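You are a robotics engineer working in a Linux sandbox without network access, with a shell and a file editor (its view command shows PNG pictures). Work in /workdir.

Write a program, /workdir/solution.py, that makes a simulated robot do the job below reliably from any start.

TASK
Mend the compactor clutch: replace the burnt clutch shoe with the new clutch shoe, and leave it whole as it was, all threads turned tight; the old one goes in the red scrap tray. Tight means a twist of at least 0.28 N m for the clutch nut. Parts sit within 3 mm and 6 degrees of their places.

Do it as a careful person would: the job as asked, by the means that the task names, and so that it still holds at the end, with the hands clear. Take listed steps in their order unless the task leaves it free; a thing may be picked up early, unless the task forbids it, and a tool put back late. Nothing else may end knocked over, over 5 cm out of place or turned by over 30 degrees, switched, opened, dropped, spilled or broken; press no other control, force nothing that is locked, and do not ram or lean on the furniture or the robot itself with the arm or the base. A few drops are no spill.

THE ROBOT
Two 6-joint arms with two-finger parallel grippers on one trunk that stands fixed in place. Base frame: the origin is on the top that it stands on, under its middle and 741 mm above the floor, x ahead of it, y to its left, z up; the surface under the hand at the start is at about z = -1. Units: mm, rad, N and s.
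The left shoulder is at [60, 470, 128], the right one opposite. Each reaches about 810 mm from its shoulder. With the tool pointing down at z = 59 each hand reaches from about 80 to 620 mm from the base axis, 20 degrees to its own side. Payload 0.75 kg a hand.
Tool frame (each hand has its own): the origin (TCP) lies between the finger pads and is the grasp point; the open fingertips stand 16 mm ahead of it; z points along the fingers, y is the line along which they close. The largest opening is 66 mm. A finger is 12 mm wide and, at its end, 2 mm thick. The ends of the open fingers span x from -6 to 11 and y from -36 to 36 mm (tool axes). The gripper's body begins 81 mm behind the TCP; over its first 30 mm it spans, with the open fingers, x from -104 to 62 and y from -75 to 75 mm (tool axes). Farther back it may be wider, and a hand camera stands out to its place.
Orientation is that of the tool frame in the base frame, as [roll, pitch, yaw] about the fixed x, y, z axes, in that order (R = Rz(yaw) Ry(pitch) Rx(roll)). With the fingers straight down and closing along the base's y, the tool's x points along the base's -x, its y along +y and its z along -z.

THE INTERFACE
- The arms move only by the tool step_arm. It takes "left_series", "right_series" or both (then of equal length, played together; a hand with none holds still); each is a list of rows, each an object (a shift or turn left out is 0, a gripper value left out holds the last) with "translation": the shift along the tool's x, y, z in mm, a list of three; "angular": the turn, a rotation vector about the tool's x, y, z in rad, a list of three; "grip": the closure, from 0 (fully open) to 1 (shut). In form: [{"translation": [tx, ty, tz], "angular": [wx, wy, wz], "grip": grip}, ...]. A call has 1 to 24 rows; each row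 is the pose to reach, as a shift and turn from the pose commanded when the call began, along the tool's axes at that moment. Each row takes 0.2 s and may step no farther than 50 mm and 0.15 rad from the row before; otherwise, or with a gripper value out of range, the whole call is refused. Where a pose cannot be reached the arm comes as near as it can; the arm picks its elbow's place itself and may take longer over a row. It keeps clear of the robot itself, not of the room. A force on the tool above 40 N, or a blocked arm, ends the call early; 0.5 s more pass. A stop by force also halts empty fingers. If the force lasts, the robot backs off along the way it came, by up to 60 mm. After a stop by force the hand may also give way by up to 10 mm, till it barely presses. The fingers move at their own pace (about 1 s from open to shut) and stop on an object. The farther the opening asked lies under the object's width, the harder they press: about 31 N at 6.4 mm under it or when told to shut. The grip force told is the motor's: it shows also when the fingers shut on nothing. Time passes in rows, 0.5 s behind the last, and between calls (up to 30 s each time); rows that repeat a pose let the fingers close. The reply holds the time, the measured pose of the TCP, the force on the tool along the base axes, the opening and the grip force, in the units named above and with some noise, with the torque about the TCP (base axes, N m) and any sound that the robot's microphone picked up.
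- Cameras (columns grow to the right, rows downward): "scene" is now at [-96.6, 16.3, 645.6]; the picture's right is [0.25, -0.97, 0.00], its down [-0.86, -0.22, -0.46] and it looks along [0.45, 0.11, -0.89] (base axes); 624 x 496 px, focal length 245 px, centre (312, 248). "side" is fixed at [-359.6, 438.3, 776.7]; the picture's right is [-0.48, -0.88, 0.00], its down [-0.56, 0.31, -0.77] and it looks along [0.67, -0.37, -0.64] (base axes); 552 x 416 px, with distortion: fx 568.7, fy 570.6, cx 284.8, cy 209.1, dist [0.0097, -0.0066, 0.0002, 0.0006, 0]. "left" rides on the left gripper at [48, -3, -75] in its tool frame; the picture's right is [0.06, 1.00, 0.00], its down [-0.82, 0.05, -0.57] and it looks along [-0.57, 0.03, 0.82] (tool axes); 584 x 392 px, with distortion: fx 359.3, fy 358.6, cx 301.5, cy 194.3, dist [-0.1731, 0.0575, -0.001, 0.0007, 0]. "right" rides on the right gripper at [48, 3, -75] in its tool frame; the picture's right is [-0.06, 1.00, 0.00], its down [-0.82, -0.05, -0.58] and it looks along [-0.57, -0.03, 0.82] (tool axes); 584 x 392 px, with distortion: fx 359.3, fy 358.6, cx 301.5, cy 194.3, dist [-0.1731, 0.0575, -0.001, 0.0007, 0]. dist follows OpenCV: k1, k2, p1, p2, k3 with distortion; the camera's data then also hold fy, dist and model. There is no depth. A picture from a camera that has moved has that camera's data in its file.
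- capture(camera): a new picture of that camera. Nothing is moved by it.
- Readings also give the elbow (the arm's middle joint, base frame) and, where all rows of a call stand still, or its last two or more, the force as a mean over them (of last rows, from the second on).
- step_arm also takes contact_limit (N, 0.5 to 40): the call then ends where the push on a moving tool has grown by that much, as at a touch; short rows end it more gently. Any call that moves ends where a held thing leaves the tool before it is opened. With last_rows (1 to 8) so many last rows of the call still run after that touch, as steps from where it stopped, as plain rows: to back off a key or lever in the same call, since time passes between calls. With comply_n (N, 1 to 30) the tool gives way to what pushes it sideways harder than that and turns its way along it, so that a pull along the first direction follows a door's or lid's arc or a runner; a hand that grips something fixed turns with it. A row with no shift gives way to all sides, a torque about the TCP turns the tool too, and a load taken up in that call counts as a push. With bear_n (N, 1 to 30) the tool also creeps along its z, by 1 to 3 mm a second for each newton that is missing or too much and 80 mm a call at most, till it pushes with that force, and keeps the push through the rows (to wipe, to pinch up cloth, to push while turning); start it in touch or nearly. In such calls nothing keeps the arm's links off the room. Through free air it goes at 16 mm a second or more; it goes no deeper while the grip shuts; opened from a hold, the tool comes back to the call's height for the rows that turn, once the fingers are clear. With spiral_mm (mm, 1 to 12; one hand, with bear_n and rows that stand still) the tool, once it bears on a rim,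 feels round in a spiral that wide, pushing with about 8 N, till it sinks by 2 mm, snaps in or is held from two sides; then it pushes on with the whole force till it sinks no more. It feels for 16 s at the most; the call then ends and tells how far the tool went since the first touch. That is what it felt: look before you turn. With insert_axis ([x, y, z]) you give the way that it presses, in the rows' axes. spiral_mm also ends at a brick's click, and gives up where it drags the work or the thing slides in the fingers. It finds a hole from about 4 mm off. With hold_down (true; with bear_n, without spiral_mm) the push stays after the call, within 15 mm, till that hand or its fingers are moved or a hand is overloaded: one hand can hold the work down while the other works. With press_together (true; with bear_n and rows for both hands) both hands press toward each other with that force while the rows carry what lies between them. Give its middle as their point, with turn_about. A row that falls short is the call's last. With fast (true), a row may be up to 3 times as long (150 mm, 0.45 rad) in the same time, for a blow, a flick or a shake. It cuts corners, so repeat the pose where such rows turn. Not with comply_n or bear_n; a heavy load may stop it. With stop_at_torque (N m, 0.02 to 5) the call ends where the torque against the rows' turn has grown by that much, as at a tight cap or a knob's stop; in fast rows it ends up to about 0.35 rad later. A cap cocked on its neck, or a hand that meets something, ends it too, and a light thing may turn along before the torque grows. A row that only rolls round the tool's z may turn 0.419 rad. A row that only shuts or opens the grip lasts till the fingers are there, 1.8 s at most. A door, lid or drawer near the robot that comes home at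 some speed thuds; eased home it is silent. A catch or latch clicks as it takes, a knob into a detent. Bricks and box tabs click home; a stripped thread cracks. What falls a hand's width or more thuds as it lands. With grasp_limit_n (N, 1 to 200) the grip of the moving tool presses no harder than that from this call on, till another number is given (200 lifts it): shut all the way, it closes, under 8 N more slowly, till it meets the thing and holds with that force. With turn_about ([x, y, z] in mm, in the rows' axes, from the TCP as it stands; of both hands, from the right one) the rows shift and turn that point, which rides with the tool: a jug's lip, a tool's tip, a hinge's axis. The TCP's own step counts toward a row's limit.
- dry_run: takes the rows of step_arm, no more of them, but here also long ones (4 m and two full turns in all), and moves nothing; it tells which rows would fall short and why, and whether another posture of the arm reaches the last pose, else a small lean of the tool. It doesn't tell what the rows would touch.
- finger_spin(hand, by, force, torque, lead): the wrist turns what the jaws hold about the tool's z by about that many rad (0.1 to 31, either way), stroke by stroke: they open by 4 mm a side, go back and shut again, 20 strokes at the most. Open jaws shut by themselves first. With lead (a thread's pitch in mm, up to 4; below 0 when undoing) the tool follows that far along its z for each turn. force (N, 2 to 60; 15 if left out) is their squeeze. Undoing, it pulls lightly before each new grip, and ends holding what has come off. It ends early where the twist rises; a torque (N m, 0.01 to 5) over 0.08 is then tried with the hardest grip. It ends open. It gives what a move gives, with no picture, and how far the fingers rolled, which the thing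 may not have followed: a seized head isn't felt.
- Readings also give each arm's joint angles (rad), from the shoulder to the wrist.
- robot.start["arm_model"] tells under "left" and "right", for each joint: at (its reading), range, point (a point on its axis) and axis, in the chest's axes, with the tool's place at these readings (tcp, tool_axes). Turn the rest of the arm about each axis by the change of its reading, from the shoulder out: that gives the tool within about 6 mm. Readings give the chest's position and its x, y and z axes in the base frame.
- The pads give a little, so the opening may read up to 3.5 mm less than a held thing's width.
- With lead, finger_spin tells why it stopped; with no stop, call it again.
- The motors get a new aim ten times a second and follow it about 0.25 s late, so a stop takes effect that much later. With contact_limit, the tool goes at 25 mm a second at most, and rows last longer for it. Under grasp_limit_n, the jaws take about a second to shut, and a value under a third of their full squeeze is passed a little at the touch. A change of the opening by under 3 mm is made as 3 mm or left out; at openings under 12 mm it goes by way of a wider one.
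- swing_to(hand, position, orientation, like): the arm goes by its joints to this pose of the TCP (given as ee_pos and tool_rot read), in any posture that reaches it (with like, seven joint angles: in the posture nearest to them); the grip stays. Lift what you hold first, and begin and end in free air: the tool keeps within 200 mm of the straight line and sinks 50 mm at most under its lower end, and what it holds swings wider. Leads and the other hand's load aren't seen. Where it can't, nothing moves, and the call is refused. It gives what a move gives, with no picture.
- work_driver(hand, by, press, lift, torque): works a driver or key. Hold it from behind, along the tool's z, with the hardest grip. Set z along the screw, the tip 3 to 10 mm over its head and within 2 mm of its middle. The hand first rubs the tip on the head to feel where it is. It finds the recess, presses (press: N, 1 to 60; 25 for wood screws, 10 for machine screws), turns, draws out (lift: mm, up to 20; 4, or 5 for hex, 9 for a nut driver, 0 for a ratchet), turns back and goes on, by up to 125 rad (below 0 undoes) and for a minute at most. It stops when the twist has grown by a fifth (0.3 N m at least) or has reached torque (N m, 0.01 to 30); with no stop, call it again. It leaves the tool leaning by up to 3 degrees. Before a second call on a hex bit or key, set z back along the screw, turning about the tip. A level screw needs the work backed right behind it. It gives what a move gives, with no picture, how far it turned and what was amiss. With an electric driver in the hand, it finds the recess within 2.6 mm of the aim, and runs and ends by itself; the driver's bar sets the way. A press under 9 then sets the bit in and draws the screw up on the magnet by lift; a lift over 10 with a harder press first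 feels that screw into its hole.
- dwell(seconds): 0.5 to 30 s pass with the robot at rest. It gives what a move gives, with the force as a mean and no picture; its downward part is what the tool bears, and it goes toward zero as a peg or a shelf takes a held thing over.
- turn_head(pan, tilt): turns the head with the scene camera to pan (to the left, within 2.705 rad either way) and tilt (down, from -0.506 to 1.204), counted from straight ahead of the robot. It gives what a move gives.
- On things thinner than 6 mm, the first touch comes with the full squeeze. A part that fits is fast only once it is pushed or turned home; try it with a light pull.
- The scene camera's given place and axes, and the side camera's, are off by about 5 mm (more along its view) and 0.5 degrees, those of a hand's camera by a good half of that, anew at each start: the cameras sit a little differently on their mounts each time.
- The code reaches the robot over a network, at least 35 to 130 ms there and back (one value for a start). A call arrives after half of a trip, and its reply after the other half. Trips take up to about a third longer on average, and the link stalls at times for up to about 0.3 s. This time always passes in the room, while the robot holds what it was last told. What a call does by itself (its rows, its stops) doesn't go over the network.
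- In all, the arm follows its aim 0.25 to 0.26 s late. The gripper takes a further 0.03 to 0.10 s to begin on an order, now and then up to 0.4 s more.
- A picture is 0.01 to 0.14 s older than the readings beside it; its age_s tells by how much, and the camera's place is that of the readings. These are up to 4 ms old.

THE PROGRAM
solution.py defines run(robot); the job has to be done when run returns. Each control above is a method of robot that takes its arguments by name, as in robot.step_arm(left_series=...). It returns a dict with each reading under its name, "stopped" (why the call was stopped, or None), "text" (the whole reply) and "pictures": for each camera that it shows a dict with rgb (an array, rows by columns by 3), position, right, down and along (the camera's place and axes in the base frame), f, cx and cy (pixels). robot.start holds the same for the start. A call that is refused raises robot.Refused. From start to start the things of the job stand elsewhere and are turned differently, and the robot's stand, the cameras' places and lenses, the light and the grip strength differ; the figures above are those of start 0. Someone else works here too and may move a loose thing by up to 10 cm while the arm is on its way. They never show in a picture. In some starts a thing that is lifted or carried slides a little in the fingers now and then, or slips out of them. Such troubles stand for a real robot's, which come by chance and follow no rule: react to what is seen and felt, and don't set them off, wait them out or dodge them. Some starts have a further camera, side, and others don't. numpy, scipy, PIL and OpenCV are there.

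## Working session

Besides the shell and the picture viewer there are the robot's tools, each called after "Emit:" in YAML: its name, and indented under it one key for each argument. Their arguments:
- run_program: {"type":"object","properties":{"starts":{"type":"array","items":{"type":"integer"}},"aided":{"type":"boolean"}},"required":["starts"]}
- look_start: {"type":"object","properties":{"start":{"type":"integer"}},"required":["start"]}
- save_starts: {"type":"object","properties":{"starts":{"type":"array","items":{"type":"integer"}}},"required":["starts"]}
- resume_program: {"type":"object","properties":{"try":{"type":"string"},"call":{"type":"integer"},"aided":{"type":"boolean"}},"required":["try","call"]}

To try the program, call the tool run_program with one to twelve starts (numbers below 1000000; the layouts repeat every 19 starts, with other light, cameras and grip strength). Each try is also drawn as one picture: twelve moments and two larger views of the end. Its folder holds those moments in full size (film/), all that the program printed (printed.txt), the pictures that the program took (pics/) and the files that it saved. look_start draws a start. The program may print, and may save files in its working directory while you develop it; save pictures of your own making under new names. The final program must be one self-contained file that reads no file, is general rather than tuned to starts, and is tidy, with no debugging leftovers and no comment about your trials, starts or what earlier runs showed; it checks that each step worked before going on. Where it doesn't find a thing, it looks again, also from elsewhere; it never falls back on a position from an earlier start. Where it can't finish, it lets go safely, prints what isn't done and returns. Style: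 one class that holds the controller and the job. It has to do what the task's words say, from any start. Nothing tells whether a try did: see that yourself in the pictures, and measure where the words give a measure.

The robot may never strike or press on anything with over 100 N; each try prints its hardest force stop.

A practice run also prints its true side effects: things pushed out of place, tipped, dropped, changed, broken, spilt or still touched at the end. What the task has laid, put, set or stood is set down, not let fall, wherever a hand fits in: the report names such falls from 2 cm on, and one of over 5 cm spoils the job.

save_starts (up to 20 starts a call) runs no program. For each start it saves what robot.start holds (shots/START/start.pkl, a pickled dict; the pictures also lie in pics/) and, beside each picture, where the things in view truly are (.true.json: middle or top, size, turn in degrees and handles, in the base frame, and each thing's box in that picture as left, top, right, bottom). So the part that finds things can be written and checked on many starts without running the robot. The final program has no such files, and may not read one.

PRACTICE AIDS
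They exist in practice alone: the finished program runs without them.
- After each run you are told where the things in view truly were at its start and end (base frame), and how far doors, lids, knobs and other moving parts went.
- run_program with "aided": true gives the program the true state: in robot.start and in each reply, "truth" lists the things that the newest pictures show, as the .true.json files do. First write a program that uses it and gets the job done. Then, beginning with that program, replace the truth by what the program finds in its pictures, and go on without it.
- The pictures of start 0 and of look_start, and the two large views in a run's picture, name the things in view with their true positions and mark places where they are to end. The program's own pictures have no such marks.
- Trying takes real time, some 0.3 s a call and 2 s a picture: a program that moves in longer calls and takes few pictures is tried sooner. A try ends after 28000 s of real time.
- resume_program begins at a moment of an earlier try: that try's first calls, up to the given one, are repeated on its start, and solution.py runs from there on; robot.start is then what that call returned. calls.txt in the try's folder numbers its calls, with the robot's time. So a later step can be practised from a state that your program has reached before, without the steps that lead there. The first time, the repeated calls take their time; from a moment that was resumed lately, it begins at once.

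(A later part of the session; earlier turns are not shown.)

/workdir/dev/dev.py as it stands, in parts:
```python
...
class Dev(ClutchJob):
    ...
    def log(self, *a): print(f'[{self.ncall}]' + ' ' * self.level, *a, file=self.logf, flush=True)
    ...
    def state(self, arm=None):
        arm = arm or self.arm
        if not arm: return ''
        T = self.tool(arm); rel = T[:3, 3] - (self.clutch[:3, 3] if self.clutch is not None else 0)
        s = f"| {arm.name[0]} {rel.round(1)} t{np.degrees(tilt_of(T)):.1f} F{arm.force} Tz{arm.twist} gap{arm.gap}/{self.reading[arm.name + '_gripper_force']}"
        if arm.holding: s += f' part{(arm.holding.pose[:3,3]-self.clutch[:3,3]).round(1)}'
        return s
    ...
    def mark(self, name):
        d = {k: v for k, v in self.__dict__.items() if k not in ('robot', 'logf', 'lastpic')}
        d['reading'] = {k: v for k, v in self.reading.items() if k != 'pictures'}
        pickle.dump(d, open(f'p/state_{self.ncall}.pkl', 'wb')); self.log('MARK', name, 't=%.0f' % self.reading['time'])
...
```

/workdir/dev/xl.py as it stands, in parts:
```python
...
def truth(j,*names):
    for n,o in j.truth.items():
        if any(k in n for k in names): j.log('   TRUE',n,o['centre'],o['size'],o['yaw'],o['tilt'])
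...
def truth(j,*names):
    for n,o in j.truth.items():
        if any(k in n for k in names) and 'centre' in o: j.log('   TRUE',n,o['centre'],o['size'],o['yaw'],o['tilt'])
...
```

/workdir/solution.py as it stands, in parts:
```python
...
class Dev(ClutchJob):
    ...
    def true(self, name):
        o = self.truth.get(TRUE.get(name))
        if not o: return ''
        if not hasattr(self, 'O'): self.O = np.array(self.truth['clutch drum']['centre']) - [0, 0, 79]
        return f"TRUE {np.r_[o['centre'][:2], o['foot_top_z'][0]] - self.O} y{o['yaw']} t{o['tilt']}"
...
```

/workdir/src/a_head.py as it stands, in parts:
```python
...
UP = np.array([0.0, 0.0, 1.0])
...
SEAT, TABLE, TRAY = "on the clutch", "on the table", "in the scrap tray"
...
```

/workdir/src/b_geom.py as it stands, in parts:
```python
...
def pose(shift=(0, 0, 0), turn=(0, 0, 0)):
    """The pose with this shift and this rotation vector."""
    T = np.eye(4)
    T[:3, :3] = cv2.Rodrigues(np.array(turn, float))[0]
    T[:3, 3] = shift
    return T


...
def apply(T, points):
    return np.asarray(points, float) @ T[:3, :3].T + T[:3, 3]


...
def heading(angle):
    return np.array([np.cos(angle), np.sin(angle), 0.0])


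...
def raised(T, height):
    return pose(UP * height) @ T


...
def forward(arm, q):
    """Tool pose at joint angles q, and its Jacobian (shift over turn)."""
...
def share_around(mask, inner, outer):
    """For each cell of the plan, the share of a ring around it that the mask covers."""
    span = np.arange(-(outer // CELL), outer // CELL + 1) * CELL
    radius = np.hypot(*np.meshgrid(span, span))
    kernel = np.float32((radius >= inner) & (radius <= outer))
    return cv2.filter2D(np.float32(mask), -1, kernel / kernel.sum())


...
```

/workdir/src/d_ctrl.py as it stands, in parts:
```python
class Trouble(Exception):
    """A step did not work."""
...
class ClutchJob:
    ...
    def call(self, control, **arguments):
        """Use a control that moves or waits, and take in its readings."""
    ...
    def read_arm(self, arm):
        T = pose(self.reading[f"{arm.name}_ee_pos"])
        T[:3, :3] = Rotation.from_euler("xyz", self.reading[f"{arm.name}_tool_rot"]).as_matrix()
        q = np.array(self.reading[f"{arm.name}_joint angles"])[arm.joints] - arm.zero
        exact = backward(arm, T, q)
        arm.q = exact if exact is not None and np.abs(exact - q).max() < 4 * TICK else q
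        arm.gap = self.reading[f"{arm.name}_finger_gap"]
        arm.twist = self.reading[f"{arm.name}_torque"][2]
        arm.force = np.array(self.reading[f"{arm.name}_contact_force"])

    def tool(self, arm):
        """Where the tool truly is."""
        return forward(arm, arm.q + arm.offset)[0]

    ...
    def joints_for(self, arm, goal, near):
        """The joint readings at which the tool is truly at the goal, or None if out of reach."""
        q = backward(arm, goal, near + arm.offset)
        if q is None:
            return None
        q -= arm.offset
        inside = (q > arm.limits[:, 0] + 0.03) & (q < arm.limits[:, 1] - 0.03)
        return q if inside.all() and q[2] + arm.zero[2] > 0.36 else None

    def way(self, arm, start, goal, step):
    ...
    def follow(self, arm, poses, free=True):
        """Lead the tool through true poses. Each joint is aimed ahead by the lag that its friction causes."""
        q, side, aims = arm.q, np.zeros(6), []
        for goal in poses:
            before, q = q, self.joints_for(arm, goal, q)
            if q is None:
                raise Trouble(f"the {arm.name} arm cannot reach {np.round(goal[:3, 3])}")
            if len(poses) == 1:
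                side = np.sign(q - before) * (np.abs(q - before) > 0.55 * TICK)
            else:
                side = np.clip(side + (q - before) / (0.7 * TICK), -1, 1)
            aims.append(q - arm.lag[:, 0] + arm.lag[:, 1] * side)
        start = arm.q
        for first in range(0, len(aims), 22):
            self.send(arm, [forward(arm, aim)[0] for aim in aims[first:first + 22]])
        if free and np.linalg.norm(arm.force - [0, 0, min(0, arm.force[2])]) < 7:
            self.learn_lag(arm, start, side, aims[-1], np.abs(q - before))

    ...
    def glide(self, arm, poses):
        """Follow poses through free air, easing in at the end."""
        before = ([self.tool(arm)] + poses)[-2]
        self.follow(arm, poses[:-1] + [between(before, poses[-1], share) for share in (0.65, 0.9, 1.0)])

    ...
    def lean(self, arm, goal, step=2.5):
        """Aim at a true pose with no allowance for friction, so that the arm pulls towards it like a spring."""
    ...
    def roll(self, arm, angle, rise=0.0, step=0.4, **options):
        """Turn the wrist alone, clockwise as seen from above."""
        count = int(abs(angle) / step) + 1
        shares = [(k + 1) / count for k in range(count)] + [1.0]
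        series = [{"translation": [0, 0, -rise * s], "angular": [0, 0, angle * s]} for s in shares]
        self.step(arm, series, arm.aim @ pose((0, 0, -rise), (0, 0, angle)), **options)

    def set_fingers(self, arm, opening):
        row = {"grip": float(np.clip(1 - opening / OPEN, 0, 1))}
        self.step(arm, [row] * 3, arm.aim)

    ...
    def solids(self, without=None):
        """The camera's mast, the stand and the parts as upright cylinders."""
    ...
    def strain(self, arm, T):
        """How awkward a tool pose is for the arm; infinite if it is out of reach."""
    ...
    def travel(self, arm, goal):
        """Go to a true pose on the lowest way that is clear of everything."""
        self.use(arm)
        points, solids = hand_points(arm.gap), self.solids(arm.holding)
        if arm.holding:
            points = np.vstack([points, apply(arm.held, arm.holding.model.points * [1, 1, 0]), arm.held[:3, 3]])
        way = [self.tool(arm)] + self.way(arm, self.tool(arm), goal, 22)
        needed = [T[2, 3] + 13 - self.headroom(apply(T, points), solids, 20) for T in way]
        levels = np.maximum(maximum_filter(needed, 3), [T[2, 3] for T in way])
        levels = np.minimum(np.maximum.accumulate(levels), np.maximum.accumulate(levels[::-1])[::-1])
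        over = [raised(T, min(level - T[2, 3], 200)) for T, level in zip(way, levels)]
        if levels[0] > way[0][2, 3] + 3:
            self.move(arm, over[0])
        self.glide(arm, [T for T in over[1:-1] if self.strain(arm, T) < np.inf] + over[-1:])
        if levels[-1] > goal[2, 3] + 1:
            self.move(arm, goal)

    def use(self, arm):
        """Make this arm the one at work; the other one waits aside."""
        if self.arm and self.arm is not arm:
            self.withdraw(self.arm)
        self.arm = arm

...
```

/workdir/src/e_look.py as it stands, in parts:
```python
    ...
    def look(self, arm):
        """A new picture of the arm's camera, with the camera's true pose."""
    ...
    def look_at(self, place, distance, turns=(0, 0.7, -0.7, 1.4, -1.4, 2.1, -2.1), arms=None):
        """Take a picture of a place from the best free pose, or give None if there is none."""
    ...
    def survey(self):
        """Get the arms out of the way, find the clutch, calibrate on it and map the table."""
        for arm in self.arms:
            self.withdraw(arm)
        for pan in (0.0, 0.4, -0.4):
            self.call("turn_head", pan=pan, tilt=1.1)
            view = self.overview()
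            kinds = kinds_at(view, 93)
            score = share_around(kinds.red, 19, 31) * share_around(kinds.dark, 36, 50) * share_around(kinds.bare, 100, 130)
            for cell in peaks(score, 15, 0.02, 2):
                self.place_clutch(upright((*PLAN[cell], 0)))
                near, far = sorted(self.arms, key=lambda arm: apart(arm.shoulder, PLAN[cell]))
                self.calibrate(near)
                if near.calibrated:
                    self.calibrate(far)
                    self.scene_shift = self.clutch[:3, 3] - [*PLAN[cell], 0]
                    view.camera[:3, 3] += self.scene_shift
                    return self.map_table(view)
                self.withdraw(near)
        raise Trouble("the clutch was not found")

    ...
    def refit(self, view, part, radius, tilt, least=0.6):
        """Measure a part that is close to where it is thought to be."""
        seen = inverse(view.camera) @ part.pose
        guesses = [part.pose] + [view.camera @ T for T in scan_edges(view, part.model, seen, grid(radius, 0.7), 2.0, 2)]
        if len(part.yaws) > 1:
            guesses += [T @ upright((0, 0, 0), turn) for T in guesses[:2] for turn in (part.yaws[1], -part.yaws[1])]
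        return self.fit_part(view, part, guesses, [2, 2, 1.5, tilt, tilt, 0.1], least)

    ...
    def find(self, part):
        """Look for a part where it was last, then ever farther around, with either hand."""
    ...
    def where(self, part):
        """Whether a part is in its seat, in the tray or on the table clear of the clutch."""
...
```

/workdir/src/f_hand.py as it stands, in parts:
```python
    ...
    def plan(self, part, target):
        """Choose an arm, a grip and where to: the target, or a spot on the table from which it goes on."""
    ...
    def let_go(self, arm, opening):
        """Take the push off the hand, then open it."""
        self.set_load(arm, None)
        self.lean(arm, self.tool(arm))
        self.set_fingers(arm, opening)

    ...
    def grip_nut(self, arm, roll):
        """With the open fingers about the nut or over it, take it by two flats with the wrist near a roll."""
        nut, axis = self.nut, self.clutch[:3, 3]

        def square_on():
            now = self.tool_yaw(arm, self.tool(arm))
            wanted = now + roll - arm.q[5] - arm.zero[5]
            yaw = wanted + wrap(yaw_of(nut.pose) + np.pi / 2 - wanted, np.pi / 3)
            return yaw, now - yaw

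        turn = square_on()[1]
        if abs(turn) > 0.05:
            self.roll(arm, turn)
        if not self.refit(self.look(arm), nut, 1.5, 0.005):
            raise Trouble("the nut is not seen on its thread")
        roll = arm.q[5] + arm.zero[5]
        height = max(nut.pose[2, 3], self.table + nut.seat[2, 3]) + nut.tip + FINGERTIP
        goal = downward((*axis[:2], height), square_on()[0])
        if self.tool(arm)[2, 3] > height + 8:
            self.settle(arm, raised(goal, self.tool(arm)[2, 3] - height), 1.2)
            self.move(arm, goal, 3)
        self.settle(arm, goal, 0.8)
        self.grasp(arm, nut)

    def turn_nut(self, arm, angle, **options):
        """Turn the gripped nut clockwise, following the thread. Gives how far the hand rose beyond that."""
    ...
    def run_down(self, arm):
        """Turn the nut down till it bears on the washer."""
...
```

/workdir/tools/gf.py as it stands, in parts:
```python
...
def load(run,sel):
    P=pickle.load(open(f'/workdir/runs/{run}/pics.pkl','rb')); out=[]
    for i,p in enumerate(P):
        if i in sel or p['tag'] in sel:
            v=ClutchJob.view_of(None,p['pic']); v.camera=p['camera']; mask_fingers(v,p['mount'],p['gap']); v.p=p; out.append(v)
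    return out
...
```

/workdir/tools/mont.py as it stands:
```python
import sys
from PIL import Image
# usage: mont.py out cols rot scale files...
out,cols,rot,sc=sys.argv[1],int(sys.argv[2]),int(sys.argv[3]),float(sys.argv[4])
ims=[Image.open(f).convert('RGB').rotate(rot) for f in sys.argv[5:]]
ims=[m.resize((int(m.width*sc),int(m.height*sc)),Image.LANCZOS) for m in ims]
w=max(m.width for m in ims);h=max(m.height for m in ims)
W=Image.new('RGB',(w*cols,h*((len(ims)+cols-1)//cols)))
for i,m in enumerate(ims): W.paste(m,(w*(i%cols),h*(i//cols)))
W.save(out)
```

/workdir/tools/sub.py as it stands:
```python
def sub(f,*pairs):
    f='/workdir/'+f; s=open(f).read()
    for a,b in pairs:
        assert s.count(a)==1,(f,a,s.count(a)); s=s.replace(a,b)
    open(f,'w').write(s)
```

Emit:
run_program:
  starts: [6,0]
  aided: true

```text
start 6: the program ran to its end; ended at 108 s after 53 calls; force stops 0; side effects: none; picture: runs/021_start6/film.png
truly, at the start (base frame, mm): clutch shoe middle [210.0, -254.0, 1.0], turned -20.0 degrees; clutch drum middle [266.0, -21.0, 70.0], turned -78.0 degrees; belt sheave middle [266.0, -21.0, 88.0], turned -78.0 degrees; cup washer middle [266.0, -21.0, 104.0], turned -78.0 degrees; clutch nut middle [266.0, -21.0, 116.0], turned -133.0 degrees; red scrap tray top [279.0, 290.0, -5.0], turned -74.0 degrees; spanner middle [417.0, -218.0, 10.0], turned -77.0 degrees; leaflet middle [560.0, -9.0, 123.0], turned -73.0 degrees; scrap tray middle [279.0, 290.0, 8.0], turned -74.0 degrees
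truly, at the end (base frame, mm): clutch shoe middle [210.0, -254.0, 1.0], turned -20.0 degrees; clutch drum middle [266.0, -21.0, 70.0], turned -78.0 degrees; belt sheave middle [266.0, -21.0, 88.0], turned -78.0 degrees; cup washer middle [266.0, -21.0, 104.0], turned -78.0 degrees; clutch nut middle [266.0, -21.0, 116.0], turned -79.0 degrees; red scrap tray top [279.0, 290.0, -5.0], turned -74.0 degrees; spanner middle [417.0, -218.0, 10.0], turned -77.0 degrees; leaflet middle [560.0, -9.0, 123.0], turned -73.0 degrees; scrap tray middle [279.0, 290.0, 8.0], turned -74.0 degrees
Stopped, as the nut is not on the table: the right arm cannot reach [265. -24. 135.]. Not done: take off the nut; take off the washer; take off the sheave; take off the drum; take off the cover; put the burnt shoe in the scrap tray; fit the new shoe; fit the cover; fit the drum; fit the sheave; fit the washer; screw the nut on and tighten it.
The hand is not clear, as the right arm cannot reach [265. -24. 135.].

start 0: the program crashed; ended at 244 s after 130 calls; force stops 0; side effects: none; picture: runs/021_start0/film.png
truly, at the start (base frame, mm): clutch shoe middle [263.0, -234.0, 9.0], turned 38.0 degrees; clutch drum middle [315.0, 45.0, 78.0], turned -76.0 degrees; belt sheave middle [315.0, 45.0, 96.0], turned -76.0 degrees; cup washer middle [315.0, 45.0, 112.0], turned -76.0 degrees; clutch nut middle [315.0, 45.0, 122.0], turned 52.0 degrees; red scrap tray top [319.0, 356.0, 3.0], turned -72.0 degrees; scrap tray middle [319.0, 356.0, 17.0], turned -72.0 degrees; spanner middle [473.0, -147.0, 18.0], turned -75.0 degrees; leaflet middle [620.0, 23.0, 132.0], turned -70.0 degrees
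truly, at the end (base frame, mm): clutch shoe middle [263.0, -234.0, 9.0], turned 38.0 degrees; clutch shoe middle [326.0, 82.0, 55.0], turned 74.0 degrees; clutch drum middle [315.0, 45.0, 78.0], turned -76.0 degrees; belt sheave middle [315.0, 45.0, 96.0], turned -76.0 degrees; cup washer middle [315.0, 45.0, 112.0], turned -76.0 degrees; clutch nut middle [214.0, 162.0, 4.0], turned 151.0 degrees; burnt clutch shoe middle [278.0, 36.0, 55.0], turned -166.0 degrees; red scrap tray top [319.0, 356.0, 3.0], turned -72.0 degrees; scrap tray middle [319.0, 356.0, 17.0], turned -72.0 degrees; spanner middle [473.0, -147.0, 18.0], turned -75.0 degrees
Traceback (most recent call last):
  File "solution.py", line 1576, in run
    t=time.time(); j=Dev(robot); j.run(); j.log('END real %.0f cpu %.0f'%(time.time()-t,time.process_time()))
                                 ~~~~~^^
  File "solution.py", line 1460, in run
    steps[0][1]()
    ~~~~~~~~~~~^^
  File "solution.py", line 1450, in <lambda>
    yield f"take off the {part.name}", lambda part=part: self.bring(part, TABLE)
                                                         ~~~~~~~~~~^^^^^^^^^^^^^
  File "solution.py", line 1550, in bring
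    self.mark(part.name + ' ' + target); return super().bring(part, target)
                                                ~~~~~~~~~~~~~^^^^^^^^^^^^^^
  File "solution.py", line 1298, in bring
    self.find(part)
    ~~~~~~~~~^^^^^^
  File "solution.py", line 1557, in g
    try: r = f(self, *a, **k)
             ~^^^^^^^^^^^^^^^
  File "solution.py", line 1081, in find
    if self.see_close(part, last) or self.see_close(part, last, (1.0, -1.0)):
       ~~~~~~~~~~~~~~^^^^^^^^^^^^
  File "solution.py", line 1076, in see_close
    return any(self.fit_part(view, part, [T], [3, 3, 1.5, 0.015, 0.015, 0.1]) for T in self.spot(view, part, place, 35))
                                                                                       ~~~~~~~~~^^^^^^^^^^^^^^^^^^^^^^^
  File "solution.py", line 1054, in spot
    levels = np.round(self.surface(places, solids[apart(solids, centre) < radius + 60]) - self.table)
                      ~~~~~~~~~~~~^^^^^^^^^^^^^^^^^^^^^^^^^^^^^^^^^^^^^^^^^^^^^^^^^^^^^
  File "solution.py", line 786, in surface
    return np.maximum(heights + self.table, np.where(covered, solids[:, 4], -np.inf).max(-1))
                                            ~~~~~~~~~~~~~~~~~~~~~~~~~~~~~~~~~~~~~~~~~~~~^^^^
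ValueError: zero-size array to reduction operation maximum which has no identity
```

```bash
cd /workdir; wc -l src/*; cut -c1-210 runs/021_start6/log.txt | head -75 | grep -v travel; echo; grep -n "" runs/021_start0/log.txt | sed -n '45,$p' | cut -d: -f2- | cut -c1-200
```

```text
   44 src/a_head.py
  399 src/b_geom.py
   97 src/c_models.py
  288 src/d_ctrl.py
  292 src/e_look.py
  317 src/f_hand.py
   32 src/g_job.py
    4 src/z_run.py
 1473 total
[0] > survey 
[4]  > calibrate 
[6]   see find_mount sup 0.96 n 131 [ -55.7 -100.9  245. ] y-114.5 t1.2 
[6]   see sight_clutch sup 0.96 n 317 [-4.7  4.1 -9.2] y100.3 t1.9 
[6]   cal <[264.5 -24.2  -7.3] y101 t0.0> [ 0.67 -0.16 -0.3  -1.73  1.07 -0.24] [ 50.5    1.67 -76.77]
[8]   see sight_clutch sup 0.98 n 300 [-1.   0.9  0.2] y101.0 t0.1 
[8]   cal <[264.7 -22.8  -9.3] y102 t0.0> [ 0.41  0.07 -0.22 -1.78  0.76 -1.53] [ 50.5    1.65 -76.77]
[10]   see sight_clutch sup 0.98 n 318 [-0.8  0.1 -0.4] y102.1 t0.1 
[10]   cal <[264.3 -23.7  -9.2] y102 t0.0> [ 0.39 -0.11  0.02 -1.85  0.76 -1.79] [ 50.58   1.58 -76.69]
[12]   see sight_clutch sup 0.98 n 324 [-0.4  0.3  0.1] y102.3 t0.1 
[12]   cal <[264.5 -23.2  -9.1] y102 t0.0> [ 0.38 -0.03 -0.12 -1.87  0.83 -1.84] [ 50.6    1.51 -76.65]
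[15]   see sight_clutch sup 0.95 n 282 [0.7 0.5 0.6] y102.5 t0.3 
[15]   cal <[264.7 -23.3  -9.7] y102 t0.0> [ 0.44  0.03 -0.09 -1.99  0.81 -1.65] [ 50.54   1.3  -76.61]
[17]   see sight_clutch sup 0.95 n 286 [0.3 0.1 0.2] y102.2 t0.1 
[17]   cal <[264.7 -23.4 -10. ] y102 t0.0> [ 0.46  0.02 -0.01 -2.01  0.75 -1.62] [ 50.52   1.26 -76.61]
[17]  > calibrate 
[20]   see find_mount sup 0.96 n 129 [-54.5 106.  247.3] y112.6 t1.4 
[20]   see sight_clutch sup 0.95 n 310 [12.  19.4 -4.1] y103.6 t2.5 
[20]   cal <[264.7 -23.8  -8.3] y103 t0.0> [ 0.56 -0.2  -0.29  1.55 -1.43 -0.3 ] [ 45.3   -2.21 -71.83]
[22]   see sight_clutch sup 0.94 n 291 [-0.5 -0.9  0.4] y102.6 t0.1 
[22]   cal <[267.1 -24.5 -10.1] y102 t0.0> [ 0.08  0.06 -0.29  1.6  -1.67 -1.39] [ 45.3   -2.2  -71.83]
[24]   see sight_clutch sup 0.96 n 295 [ 0.5 -0.2  0. ] y102.0 t0.2 
[24]   cal <[266.9 -24.4 -10.4] y102 t0.0> [ 0.12  0.15 -0.39  1.56 -1.51 -1.3 ] [ 45.4   -2.1  -71.76]
[26]   see sight_clutch sup 0.98 n 328 [ 0.3 -0.3 -0. ] y102.0 t0.0 
[26]   cal <[267.1 -24.5 -10.1] y102 t0.0> [ 0.1   0.2  -0.52  1.55 -1.4  -1.36] [ 45.42  -2.1  -71.72]
[29]   see sight_clutch sup 0.97 n 282 [-0.1  1.  -0.9] y102.1 t0.3 
[29]   cal <[266.7 -23.9 -10.2] y102 t0.0> [ 0.15 -0.03 -0.19  1.47 -1.58 -1.27] [ 45.36  -1.95 -71.75]
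[31]   see sight_clutch sup 0.98 n 296 [-0.2  0.1  0. ] y102.0 t0.1 
[31]   cal <[266.7 -23.8 -10. ] y102 t0.0> [ 0.14 -0.02 -0.25  1.48 -1.53 -1.3 ] [ 45.34  -1.96 -71.76]
[31]  find_tray ns -> True | l [-63.8  34.3 173.7] t0.2 F[ 0.9 -3.7  1.4] Tz0.0 gap66.0/0.1
[31]  spot_new_shoe ns -> ([ 212.   -256.     -9.99]) | l [-63.8  34.3 173.7] t0.2 F[ 0.9 -3.7  1.4] Tz0.0 gap66.0/0.1
[31] MARK nut on the table t=70
[31] > find nut
[33]  see nut sup 0.79 n 86 [ -0.   -0.3 120.3] y107.9 t0.8 TRUE [  0.   0. 120.] y-133.0 t0
[33] where nut -> on the clutch | l [-17.7  37.  178.3] t0.3 F[-0.8  2.2 -0.7] Tz0.05 gap66.0/0.0
[34] plan nut on the table -> (right <[ 0.   0.  17.3] y150 t0.0> on the table [ 324.   -168.     -9.99]) | l [-17.7  37.  178.3] t0.3 F[-0.8  2.2 -0.7] Tz0.05 gap66.0/0.0
[34] > take nut <[ 0.   0.  17.3] y150 t0.0>
[41]  see nut sup 0.93 n 100 [ -0.1  -0.1 120.6] y106.9 t0.4 TRUE [  0.   0. 120.] y-133.0 t0
[41]  > unscrew 
[43]   see nut sup 0.94 n 101 [  0.3   0.3 120.6] y107.9 t0.4 TRUE [  0.   0. 120.] y-133.0 t0
[44]   settle x1 miss 1.02 -> None | r [ -0.4   0.9 150.8] t0.2 F[ 0.9  2.8 -0.6] Tz0.02 gap32.9/0.1
[47]   settle x2 miss 0.78 -> None | r [ -0.2   0.6 138.5] t0.1 F[ 2.5  3.  -0.1] Tz0.04 gap32.9/0.2
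[48]   grasp nut -> None | r [ -0.4   0.5 138.5] t0.0 F[1.2 3.4 0. ] Tz0.02 gap18.2/21.3
[50]   turn_nut -0.94 -> 0.47 | r [ -0.4   0.  138.7] t0.3 F[ 0.7  2.3 -9.3] Tz-0.04 gap18.2/20.7
[52]   let_go 33 -> None | r [ -1.1  -0.9 138.5] t0.6 F[-0.4 -1.7 -1.3] Tz0.0 gap33.1/0.1
[53]   !! step_arm right hand out of reach, approached as far as the arm can: row 6 (row 6: joint 6 at its end (1 is at the shoulder); short by 1.0 mm and 0.087 rad)
[53]  TROUBLE in unscrew the right arm stopped: it fell short | r [ -1.3  -0.6 138.2] t0.6 F[-0.5 -1.3 -0.8] Tz-0.01 gap33.1/0.0
[53] > find nut
[53] > find nut
[53] > find nut
[53] > find nut
[53] > find nut

[31]  find_tray ns -> True | r [  4.6 -68.1 166.9] t0.4 F[ 0.7  0.2 -1.2] Tz0.0 gap65.9/0.1
[31]  spot_new_shoe ns -> ([ 272.   -240.     -0.51]) | r [  4.6 -68.1 166.9] t0.4 F[ 0.7  0.2 -1.2] Tz0.0 gap65.9/0.1
[31] MARK nut on the table t=71
[31] > find nut
[32]  travel <[297.7  -0.8 156.1] y-117 t17.2> -> None | r [-23.4 -44.9 157.7] t17.5 F[ 1.2  4.1 -0.3] Tz0.04 gap65.9/0.0
[33]  see nut sup 0.91 n 98 [ -0.4  -0.5 118.5] y113.8 t0.2 TRUE [  0.   0. 118.] y52.0 t0
[33] where nut -> on the clutch | r [-23.4 -44.9 157.7] t17.5 F[ 1.2  4.1 -0.3] Tz0.04 gap65.9/0.0
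[34] plan nut on the table -> (left <[ 0.   0.  17.3] y30 t0.0> on the table [220.   160.    -0.51]) | r [-23.4 -44.9 157.7] t17.5 F[ 1.2  4.1 -0.3] Tz0.04 gap65.9/0.0
[34] > take nut <[ 0.   0.  17.3] y30 t0.0>
[36]  travel <[ 300.  -446.4  300. ] y180 t0.0> -> None | r [ -24.6 -492.4  302.3] t1.1 F[-1.5 -0.2 -1.3] Tz0.02 gap65.9/0.0
[39]  travel <[321.7  42.8 152.5] y144 t0.2> -> None | l [ -1.7  -1.9 151.1] t0.3 F[ 2.1 -4.   0.5] Tz0.04 gap33.0/0.1
[40]  see nut sup 0.58 n 60 [ -0.2  -0.  118. ] y111.9 t0.3 TRUE [  0.   0. 118.] y52.0 t0
[40] TROUBLE in take the nut is no longer where it was | l [ -1.7  -1.9 151.1] t0.3 F[ 2.1 -4.   0.5] Tz0.04 gap33.0/0.1
[40] > find nut
[42]  travel <[299.5  75.8 175.3] y122 t0.0> -> None | l [-23.   33.  176.3] t0.5 F[ 1.1 -2.7  0.4] Tz0.01 gap33.0/0.1
[44]  see nut sup 0.87 n 95 [  0.1  -0.2 117.3] y110.8 t0.5 TRUE [  0.   0. 118.] y52.0 t0
[44] where nut -> on the clutch | l [-22.9  33.  176.2] t0.5 F[ 1.5 -3.7  0.3] Tz0.04 gap65.9/0.0
[45] plan nut on the table -> (left <[ 0.   0.  17.3] y30 t0.0> on the table [220.   160.    -0.51]) | l [-22.9  33.  176.2] t0.5 F[ 1.5 -3.7  0.3] Tz0.04 gap65.9/0.0
[45] > take nut <[ 0.   0.  17.3] y30 t0.0>
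[48]  travel <[322.2  43.  151.4] y141 t0.5> -> None | l [ -1.9  -1.9 150.7] t0.6 F[ 2.3 -2.4  0.5] Tz-0.03 gap33.0/0.0
[49]  see nut sup 0.71 n 72 [  0.   -0.2 117.9] y111.9 t0.3 TRUE [  0.   0. 118.] y52.0 t0
[49]  > unscrew 
[51]   see nut sup 0.89 n 93 [ -0.4   0.2 118. ] y111.1 t0.3 TRUE [  0.   0. 118.] y52.0 t0
[52]   settle x1 miss 0.50 -> None | l [ -0.1  -0.4 151.3] t0.2 F[ 2.7 -4.   0.8] Tz0.01 gap33.0/0.0
[53]   settle x0 miss 0.39 -> None | l [ -0.2   0.3 135.5] t0.2 F[ 0.2 -1.4  1. ] Tz0.0 gap33.0/0.1
[54]   grasp nut -> None | l [ -0.3   0.1 135.5] t0.3 F[-0.5  0.   1.6] Tz-0.01 gap17.9/31.1
[56]   turn_nut -5.67 -> 0.31 | l [ -0.1  -0.  137.3] t0.0 F[-0.5 -2.5 -7.1] Tz-0.05 gap17.9/31.3
[58]   let_go 33 -> None | l [ -0.2  -0.  137.4] t0.0 F[-0.2 -0.6  0. ] Tz0.0 gap33.0/0.1
[60]   see nut sup 0.84 n 91 [ -0.4   0.1 119.4] y76.8 t0.2 TRUE [  0.   0. 119.] y16.0 t0
[61]   settle x1 miss 0.71 -> None | l [  0.6  -0.  137.2] t0.3 F[ 2.3 -2.9  0.2] Tz-0.05 gap33.0/0.0
[62]   grasp nut -> None | l [  0.1  -0.  137.2] t0.2 F[ 1.2 -3.1 -0.8] Tz-0.08 gap18.1/30.9
[64]   turn_nut -5.22 -> -0.01 | l [  0.   -0.2 138.7] t0.3 F[-0.1 -1.3 -2.6] Tz-0.05 gap18.1/31.3
[66]   let_go 33 -> None | l [  0.   -0.1 138.8] t0.3 F[-0.2  0.2  0.2] Tz-0.03 gap33.0/0.1
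[68]   see nut sup 0.80 n 86 [ -0.4   0.  121.1] y14.8 t0.2 TRUE [  0.   0. 121.] y-45.0 t0
[69]   settle x1 miss 0.73 -> None | l [  0.7  -0.  138.2] t0.1 F[ 2.6 -2.7  0.7] Tz0.03 gap33.0/0.1
[70]   grasp nut -> None | l [  0.4  -0.1 138.8] t0.1 F[ 0.9 -1.7 -0.5] Tz0.01 gap17.9/30.7
[72]   turn_nut -5.26 -> 0.38 | l [  0.1  -0.5 140.7] t0.3 F[ 1.  -0.8 -6.2] Tz-0.06 gap17.9/30.8
[74]   let_go 33 -> None | l [  0.1  -0.4 140.7] t0.3 F[-0.4 -1.  -1.2] Tz-0.01 gap33.0/0.1
[76]   see nut sup 0.87 n 94 [ -0.3  -0.2 122.8] y-44.0 t0.2 TRUE [  0.   0. 122.] y-104.0 t0
[77]   settle x1 miss 0.39 -> None | l [ -0.3  -0.2 140.2] t0.1 F[ 1.6 -1.2 -0.1] Tz-0.04 gap33.0/0.1
[78]   grasp nut -> None | l [ -0.7   0.3 140.5] t0.1 F[ 2.4 -2.   0.3] Tz-0.02 gap17.9/30.7
[80]   turn_nut -5.24 -> 0.10 | l [ -0.3   0.5 142.1] t0.6 F[ 1.  -0.9 -3.5] Tz-0.04 gap17.9/30.6
[82]   let_go 33 -> None | l [ -0.4   0.6 142.1] t0.6 F[ 0.7 -0.3  0.1] Tz-0.01 gap33.0/0.1
[84]   see nut sup 0.94 n 101 [ -0.2  -0.1 124.3] y-104.8 t0.2 TRUE [  0.   0. 124.] y-164.0 t0
[86]   settle x2 miss 0.85 -> None | l [ -0.3  -0.7 142.2] t0.1 F[ 1.9 -3.7 -0.1] Tz-0.05 gap33.0/0.0
[87]   grasp nut -> None | l [ -0.4   0.1 142.5] t0.2 F[ 0.4 -2.8 -0.4] Tz-0.01 gap17.9/30.5
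[89]   turn_nut -5.24 -> 0.08 | l [ -0.1   0.3 144.1] t0.6 F[ 1.6 -3.2 -5.2] Tz-0.02 gap17.9/31.0
[91]   let_go 33 -> None | l [ -1.5   0.7 144.2] t1.0 F[-0.9  0.5 -1.4] Tz0.01 gap33.0/0.0
[93]   see nut sup 0.91 n 98 [ -0.2   0.1 126. ] y-165.1 t0.1 TRUE [  0.   0. 125.] y136.0 t0
[95]   settle x2 miss 0.91 -> None | l [ -0.7  -0.1 144.3] t0.1 F[ 1.6 -3.3  0.5] Tz0.02 gap33.0/0.0
[96]   grasp nut -> None | l [ -0.5   0.2 144.2] t0.1 F[ 2.1 -3.1  0.5] Tz0.04 gap17.9/31.0
[98]   turn_nut -5.26 -> -0.08 | l [ -0.2   0.3 145.7] t0.1 F[ 1.3 -2.8 -4.3] Tz-0.06 gap17.9/30.5
[100]   let_go 33 -> None | l [  0.   -0.  145.6] t0.1 F[ 1.1 -3.   0.1] Tz-0.01 gap33.0/0.2
[102]   see nut sup 0.88 n 95 [ -0.2  -0.1 127.4] y135.8 t0.1 TRUE [  0.   0. 127.] y76.0 t0
[103]   settle x1 miss 0.38 -> None | l [ -0.3  -0.1 145.1] t0.1 F[ 0.9 -2.7  1.3] Tz0.02 gap33.0/0.1
[104]   grasp nut -> None | l [  0.2  -0.  145.1] t0.0 F[ 0.5 -2.8  1.1] Tz-0.01 gap17.9/31.5
[106]   turn_nut -5.24 -> 1.70 | l [ -0.4  -0.1 148.2] t0.5 F[ 2.3 -2.4  0.2] Tz-0.01 gap17.9/31.0
[108]   let_go 33 -> None | l [ -0.3  -0.5 146.5] t0.4 F[ 1.  -2.9  0.6] Tz0.02 gap33.0/0.1
[110]   see nut sup 0.84 n 91 [ -0.3  -0.1 128.5] y75.8 t0.1 TRUE [  0.   0. 128.] y16.0 t0
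[111]   settle x1 miss 0.29 -> None | l [ -0.2   0.2 145.6] t0.1 F[ 2.2 -4.1  0. ] Tz-0.04 gap33.0/0.0
[112]   grasp nut -> None | l [ -0.5   0.3 145.7] t0.1 F[ 2.5 -3.5  1.2] Tz-0.02 gap17.9/31.5
[114]   turn_nut -5.24 -> 1.60 | l [ -1.7   1.1 150.7] t0.4 F[-0.1 -0.3 -1. ] Tz-0.01 gap17.9/30.9
[116]  slide to (8.00) -> 5.52 | l [ -2.5   1.6 156.2] t0.3 F[-1.4  2.5 -0.5] Tz0.06 gap17.9/30.5 part[ -2.8   1.2 139. ]
[116] > put on the table [220.   160.    -0.51]
[119]  travel <[219.8 159.6  28.7] y120 t0.3> -> None | l [-103.1  117.5   26.9] t0.2 F[ 0.2 -0.5  1. ] Tz-0.01 gap17.9/31.0 part[-103.   117.9    9.7]
[120]  see nut sup 1.00 n 85 [-103.1  117.8    7.7] y-149.8 t3.7 TRUE [-103.  118.    6.] y151.0 t4
[120]  held [ 0.7   0.04 19.45] t3.5 change [ 0.43 -0.25  2.21] [-3.54  0.35  0.24]
[123]  slide to (-9) -> 0.62 | l [-101.2  116.8   20.1] t3.6 F[-2.8  4.2 16.1] Tz0.01 gap17.9/30.7 part[-100.9  116.3    0.6]
[125]  let_go 33 -> None | l [-101.9  117.7   19.9] t3.3 F[-1.3  0.6 -0.2] Tz0.03 gap33.0/0.0
[126] > find nut
[128]  travel <[201.3 194.1  57.4] y117 t0.0> -> None | l [-119.7  149.8   59.7] t0.2 F[ 1.7 -1.2 -1.3] Tz0.0 gap33.0/0.1
```

```bash
cd /workdir && python3 - <<'E'
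exec(open('tools/sub.py').read())
sub('src/d_ctrl.py',('''        arm.gap = self.reading''','''        arm.roll = -(arm.axes[5] @ arm.home[:3, 2]) * (arm.q[5] + arm.zero[5])   # anticlockwise from above
        arm.gap = self.reading'''),
('''        q -= arm.offset
        inside = (q > arm.limits[:, 0] + 0.03) & (q < arm.limits[:, 1] - 0.03)
        return q if inside.all() and q[2] + arm.zero[2] > 0.36 else None
''','''        q -= arm.offset
        allowed = np.clip(q, arm.limits[:, 0] + 0.04, arm.limits[:, 1] - 0.04)
        return allowed if np.abs(allowed - q).max() < 0.1 and q[2] + arm.zero[2] > 0.33 else None
'''),
('''        for goal in poses:
            before, q = q, self.joints_for(arm, goal, q)
            if q is None:
                raise Trouble(f"the {arm.name} arm cannot reach {np.round(goal[:3, 3])}")
''','''        for goal in poses:
            joints = self.joints_for(arm, goal, q)
            if joints is None and goal is poses[-1]:
                raise Trouble(f"the {arm.name} arm cannot reach {np.round(goal[:3, 3])}")
            if joints is None:
                continue
            before, q = q, joints
'''),
("self.glide(arm, [T for T in over[1:-1] if self.strain(arm, T) < np.inf] + over[-1:])","self.glide(arm, over[1:])"),
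("np.where(covered, solids[:, 4], -np.inf).max(-1))","np.where(covered, solids[:, 4], -np.inf).max(-1, initial=-np.inf))"))
s=open('src/f_hand.py').read().replace('arm.q[5] + arm.zero[5]','arm.roll').replace('- arm.q[5] - arm.zero[5]','- arm.roll').replace('arm.q[5]','arm.roll'); open('src/f_hand.py','w').write(s)
sub('src/e_look.py',("            score = share_around(kinds.red, 19, 31) * share_around(kinds.dark, 36, 50) * share_around(kinds.bare, 100, 130)\n",
"""            score = (share_around(kinds.red, 19, 31) * share_around(kinds.dark, 36, 50)
                     * share_around(~kinds.red, 40, 70) ** 3 * share_around(kinds.bare, 100, 130))
"""))
sub('tools/s2.py',("* share_around(kinds.bare, 100, 130)","* share_around(kinds.bare, 100, 130)* share_around(~kinds.red, 40, 70) ** 3"))
E
python3 tools/s2.py | cut -c1-40
cat > dev/y1.py <<'E'
def run(robot):
    j=Dev(robot); j.survey(); nut=j.nut; j.find(nut); arm,grip,_,_=j.plan(nut,SEAT); j.use(arm); j.set_fingers(arm,33); j.travel(arm,raised(nut.pose@grip,17)); j.run_down(arm)
    j.mark('down')
    j.grip_nut(arm,.5); j.lean(arm,j.tool(arm))
    for k in range(14): j.turn_nut(arm,.04)
    j.let_go(arm,33)
    j.grip_nut(arm,.5); j.lean(arm,j.tool(arm)); j.log('FAST'); j.turn_nut(arm,.39); j.let_go(arm,33)
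    j.grip_nut(arm,.5); j.log('SPIN'); j.call('finger_spin',hand=arm.name,by=1.0,force=60,torque=0.45,lead=1.75); arm.aim=forward(arm,arm.q)[0]; j.log(j.state())
    j.refit(j.look(arm),nut,1.5,.005)
    j.look_at(apply(j.clutch,UP*20),220); j.log([(k,o.get('yaw')) for k,o in j.truth.items()])
    S=np.array(j.truth['spanner']['centre']); y=np.radians(j.truth['spanner']['yaw']); r=j.arms[1]
    for t in (0,1.4,-1.4): j.look_at(S,300,[t],[r]); j.log('spanner view')
    for e in (1,-1):
        for t in (0,1.4,-1.4): j.look_at(S+heading(y)*90*e,170,[t],[r]); j.log('spanner end')
E
./build.sh dev/y1.py; python3 tools/mont.py view/a.png 2 0 0.5 runs/021_start0/v/0040* runs/021_start0/v/0049*
```

```text
19 [0.42 0.05 0.04] [ 7. -3. -1.] tray [
20 [0.33 0.02 0.01] [  5.   1. -10.] tra
21 [0.38 0.02 0.01] [ 4.  1. -2.] tray [
22 [0.33 0.07 0.02] [ 8. -3. -1.] tray [
23 [0.39 0.05 0.01] [  3. -10.  -7.] tra
24 [0.33 0.04 0.02] [ 1. -3. -1.] tray [
25 [0.37 0.06 0.02] [-2.  0. -9.] tray [
26 [0.46 0.07 0.02] [-1. -7. -7.] tray [
27 [0.44 0.07 0.01] [ 6. -3. -5.] tray [
28 [0.42 0.06 0.01] [ -2.  -8. -10.] tra
```

View /workdir/view/a.png

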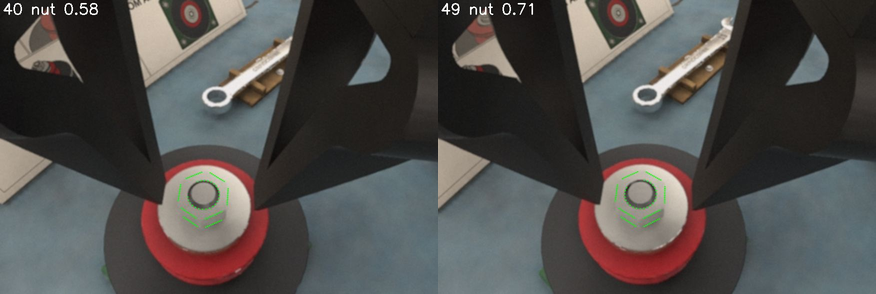

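Emit:
run_program:
  starts: [6]
  aided: true

```text
start 6: the program ran to its end; ended at 253 s after 138 calls; force stops 0; side effects: none; picture: runs/022_start6/film.png
truly, at the start (base frame, mm): clutch shoe middle [210.0, -254.0, 1.0], turned -20.0 degrees; clutch drum middle [266.0, -21.0, 70.0], turned -78.0 degrees; belt sheave middle [266.0, -21.0, 88.0], turned -78.0 degrees; cup washer middle [266.0, -21.0, 104.0], turned -78.0 degrees; clutch nut middle [266.0, -21.0, 116.0], turned -133.0 degrees; red scrap tray top [279.0, 290.0, -5.0], turned -74.0 degrees; spanner middle [417.0, -218.0, 10.0], turned -77.0 degrees; leaflet middle [560.0, -9.0, 123.0], turned -73.0 degrees; scrap tray middle [279.0, 290.0, 8.0], turned -74.0 degrees
truly, at the end (base frame, mm): clutch shoe middle [210.0, -254.0, 1.0], turned -20.0 degrees; clutch drum middle [266.0, -21.0, 70.0], turned -78.0 degrees; belt sheave middle [266.0, -21.0, 88.0], turned -78.0 degrees; cup washer middle [266.0, -21.0, 104.0], turned -79.0 degrees; clutch nut middle [266.0, -21.0, 113.0], turned -81.0 degrees; red scrap tray top [279.0, 290.0, -5.0], turned -74.0 degrees; spanner middle [417.0, -218.0, 10.0], turned -77.0 degrees; leaflet middle [560.0, -9.0, 123.0], turned -73.0 degrees; scrap tray middle [279.0, 290.0, 8.0], turned -74.0 degrees
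```

```bash
cd /workdir && sed -n '/run_down/,$p' runs/022_start6/log.txt | grep -v "settle\|travel" | cut -c1-330; grep -n finger_spin runs/022_start6/calls.txt
```

```text
[39] > run_down 
[41]  see nut sup 0.94 n 101 [  1.   -0.1 120.6] y107.0 t0.7 TRUE [  0.   0. 120.] y-133.0 t0
[48]  grasp nut -> None | r [  0.7   0.4 136.9] t0.3 F[-1.1 -3.2 -0.1] Tz0.02 gap18.2/20.9
[50]  turn_nut 5.12 -> 0.31 | r [  0.2   0.9 135.9] t0.2 F[ 1.3  1.1 -0.8] Tz0.04 gap18.2/20.7
[52]  let_go 33 -> None | r [ -0.4   0.2 135.3] t0.1 F[ 0.6 -1.3 -0.7] Tz0.0 gap33.1/0.1
[54]  see nut sup 0.97 n 105 [  0.8  -0.1 119.1] y174.5 t0.7 TRUE [  0.   0. 119.] y-65.0 t0
[58]  grasp nut -> None | r [  1.3   0.6 136.9] t0.2 F[-1.1  0.   0.2] Tz0.04 gap18.2/20.9
[60]  turn_nut 5.25 -> 0.05 | r [  0.1   1.3 135.5] t0.2 F[-0.7 -0.7 -0.3] Tz0.06 gap18.2/21.0
[62]  let_go 33 -> None | r [  0.2   1.1 136.7] t0.1 F[-1.3 -1.4 -0.7] Tz0.03 gap33.1/0.1
[64]  see nut sup 0.92 n 90 [  1.    0.3 117.6] y-125.5 t0.6 TRUE [  0.   0. 117.] y-5.0 t0
[68]  grasp nut -> None | r [  0.    0.1 135.1] t0.2 F[1.3 3.1 0. ] Tz0.03 gap18.2/21.6
[70]   !! step_arm stopped in row 7 (right hand): the torque grew by the amount asked; the commanded pose is now the measured one
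[70]  turn_nut 5.26 -> 0.13 | r [  0.1   0.3 134.8] t0.0 F[-0.3 -1.   3.1] Tz-0.2 gap18.4/21.0
[72]  let_go 33 -> None | r [ -0.9   0.6 134.7] t0.3 F[ 0.2  0.9 -0.5] Tz-0.01 gap33.1/0.1
[72] MARK down t=144
[74] see nut sup 0.93 n 88 [  0.1  -0.2 117.8] y165.8 t0.5 TRUE [  0.   0. 117.] y-74.0 t0
[78] grasp nut -> None | r [  0.3   0.8 134.7] t0.1 F[0.3 0.8 0.1] Tz0.02 gap18.2/20.9
[80] turn_nut 0.04 -> 0.01 | r [  0.4   0.9 134.7] t0.3 F[1.4 0.6 1.4] Tz0.18 gap18.2/20.9
[81] turn_nut 0.04 -> 0.11 | r [  0.5   1.1 134.8] t0.5 F[1.8 0.9 2.1] Tz0.27 gap18.4/21.3
[82] turn_nut 0.04 -> -0.09 | r [  0.4   0.7 134.7] t0.3 F[ 1.1  0.5 -0.1] Tz0.3 gap18.4/20.8
[83] turn_nut 0.04 -> 0.12 | r [  0.5   0.7 134.8] t0.3 F[ 1.8 -0.7 -0.8] Tz0.32 gap18.6/21.2
[84] turn_nut 0.04 -> -0.10 | r [  0.4   0.5 134.7] t0.4 F[1.4 1.6 1.8] Tz0.33 gap19.1/20.8
[85] turn_nut 0.04 -> 0.22 | r [  0.4  -0.1 134.9] t0.3 F[ 0.3  0.5 -0.5] Tz0.23 gap19.3/20.9
[86] turn_nut 0.04 -> 0.12 | r [  0.2  -0.3 135. ] t0.2 F[ 1.4 -1.4  0.8] Tz0.29 gap19.6/21.0
[87] turn_nut 0.04 -> -0.08 | r [  0.2  -0.6 134.9] t0.1 F[ 0.6 -1.   0.5] Tz0.25 gap19.8/20.9
[88] turn_nut 0.04 -> 0.00 | r [  0.   -0.9 134.9] t0.1 F[ 0.1 -1.2  1. ] Tz0.25 gap20.0/20.9
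[89] turn_nut 0.04 -> -0.09 | r [ -0.2  -1.1 134.8] t0.1 F[ 0.2 -0.6 -0.4] Tz0.23 gap20.2/21.2
[90] turn_nut 0.04 -> 0.03 | r [ -0.8  -1.4 134.8] t0.3 F[-1.3 -2.4  1.2] Tz0.26 gap20.2/21.0
[91] turn_nut 0.04 -> 0.09 | r [ -0.9  -1.5 134.9] t0.3 F[-1.2 -3.9  0.5] Tz0.29 gap20.5/21.0
[92] turn_nut 0.04 -> 0.03 | r [ -1.1  -1.6 134.9] t0.4 F[-2.6 -5.2  1.8] Tz0.26 gap20.5/21.0
[93] turn_nut 0.04 -> 0.20 | r [ -1.5  -1.8 135.1] t0.5 F[-1.1 -4.3  2.9] Tz0.27 gap20.7/20.7
[95] let_go 33 -> None | r [ -2.4  -1.5 134.8] t0.5 F[ 0.5  0.1 -0.4] Tz0.01 gap32.7/0.0
[97] see nut sup 0.90 n 99 [  0.4  -0.5 117.8] y161.7 t0.4 TRUE [  0.   0. 117.] y-78.0 t0
[103] grasp nut -> None | r [  0.4  -0.2 135.5] t0.2 F[-0.1  1.2  0.8] Tz0.01 gap18.2/20.8
[104] FAST
[105] turn_nut 0.39 -> 0.14 | r [  1.5  -2.6 135.6] t0.4 F[-1.1 -2.9  3.5] Tz0.26 gap20.0/20.8
[107] let_go 33 -> None | r [  1.2  -3.4 135.5] t0.5 F[-1.2 -1.5 -1.2] Tz0.0 gap32.9/0.0
[108] see nut sup 0.92 n 100 [  0.4  -0.7 117.5] y161.7 t0.4 TRUE [  0.   0. 117.] y-78.0 t0
[111] grasp nut -> None | r [  0.7  -0.3 134.3] t0.3 F[0.3 0.7 1. ] Tz0.04 gap18.2/21.2
[111] SPIN
[112] !! finger_spin fingers rolled: 0.995 strokes: 1
[112] | r [-18.3 -10.3 135.4] t3.3 F[-8.6 -7.6  5.2] Tz-0.16 gap27.4/0.1
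[113] see nut sup 0.98 n 47 [  0.1  -0.5 117.6] y157.3 t0.4 TRUE [  0.   0. 117.] y-81.0 t0
[117] [('clutch shoe', -20.0), ('clutch drum', -78.0), ('belt sheave', -78.0), ('cup washer', -79.0), ('clutch nut', -81.0), ('red scrap tray', -74.0), ('spanner', -77.0), ('leaflet', -73.0), ('scrap tray', -74.0)]
[119] spanner view
[121] spanner view
[124] spanner view
[126] spanner end
[128] spanner end
[131] spanner end
[133] spanner end
[135] spanner end
[138] spanner end
112:112 196.5 s finger_spin
```

```bash
cd /workdir && python3 - <<'E'
import json
for s in range(19):
    T={}
    for c in ('scene','left','right','side'):
        try: d=json.load(open(f'shots/{s}/pics/000_{c}.true.json'))
        except: continue
        for o in (d if isinstance(d,list) else d.get('things',d)): T[o['name']]=o
    try: n,d=T['clutch nut'],T['clutch drum']; print(s,(n['yaw']-d['yaw']+180)%360-180,n['centre'][2]-d['centre'][2],end=' | ')
    except Exception as e: print(s,e)
E
cat > dev/y2.py <<'E'
def run(robot):
    r=robot.step_arm(left_series=[{'grip':1}]*5,right_series=[{'grip':1}]*5); r=robot.dwell(seconds=1)
    print(r['left_gripper_force'],r['right_gripper_force'])
E
cp dev/y2.py solution.py
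```

```text
0 128.0 44.0 | 1 0.0 43.0 | 2 0.0 43.0 | 3 125.0 45.0 | 4 -172.0 45.0 | 5 -166.0 45.0 | 6 -55.0 46.0 | 7 -95.0 46.0 | 8 0.0 43.0 | 9 67.0 45.0 | 10 0.0 43.0 | 11 -50.0 46.0 | 12 0.0 43.0 | 13 0.0 43.0 | 14 0.0 43.0 | 15 -36.0 46.0 | 16 150.0 45.0 | 17 -100.0 44.0 | 18 -58.0 46.0 | 
```

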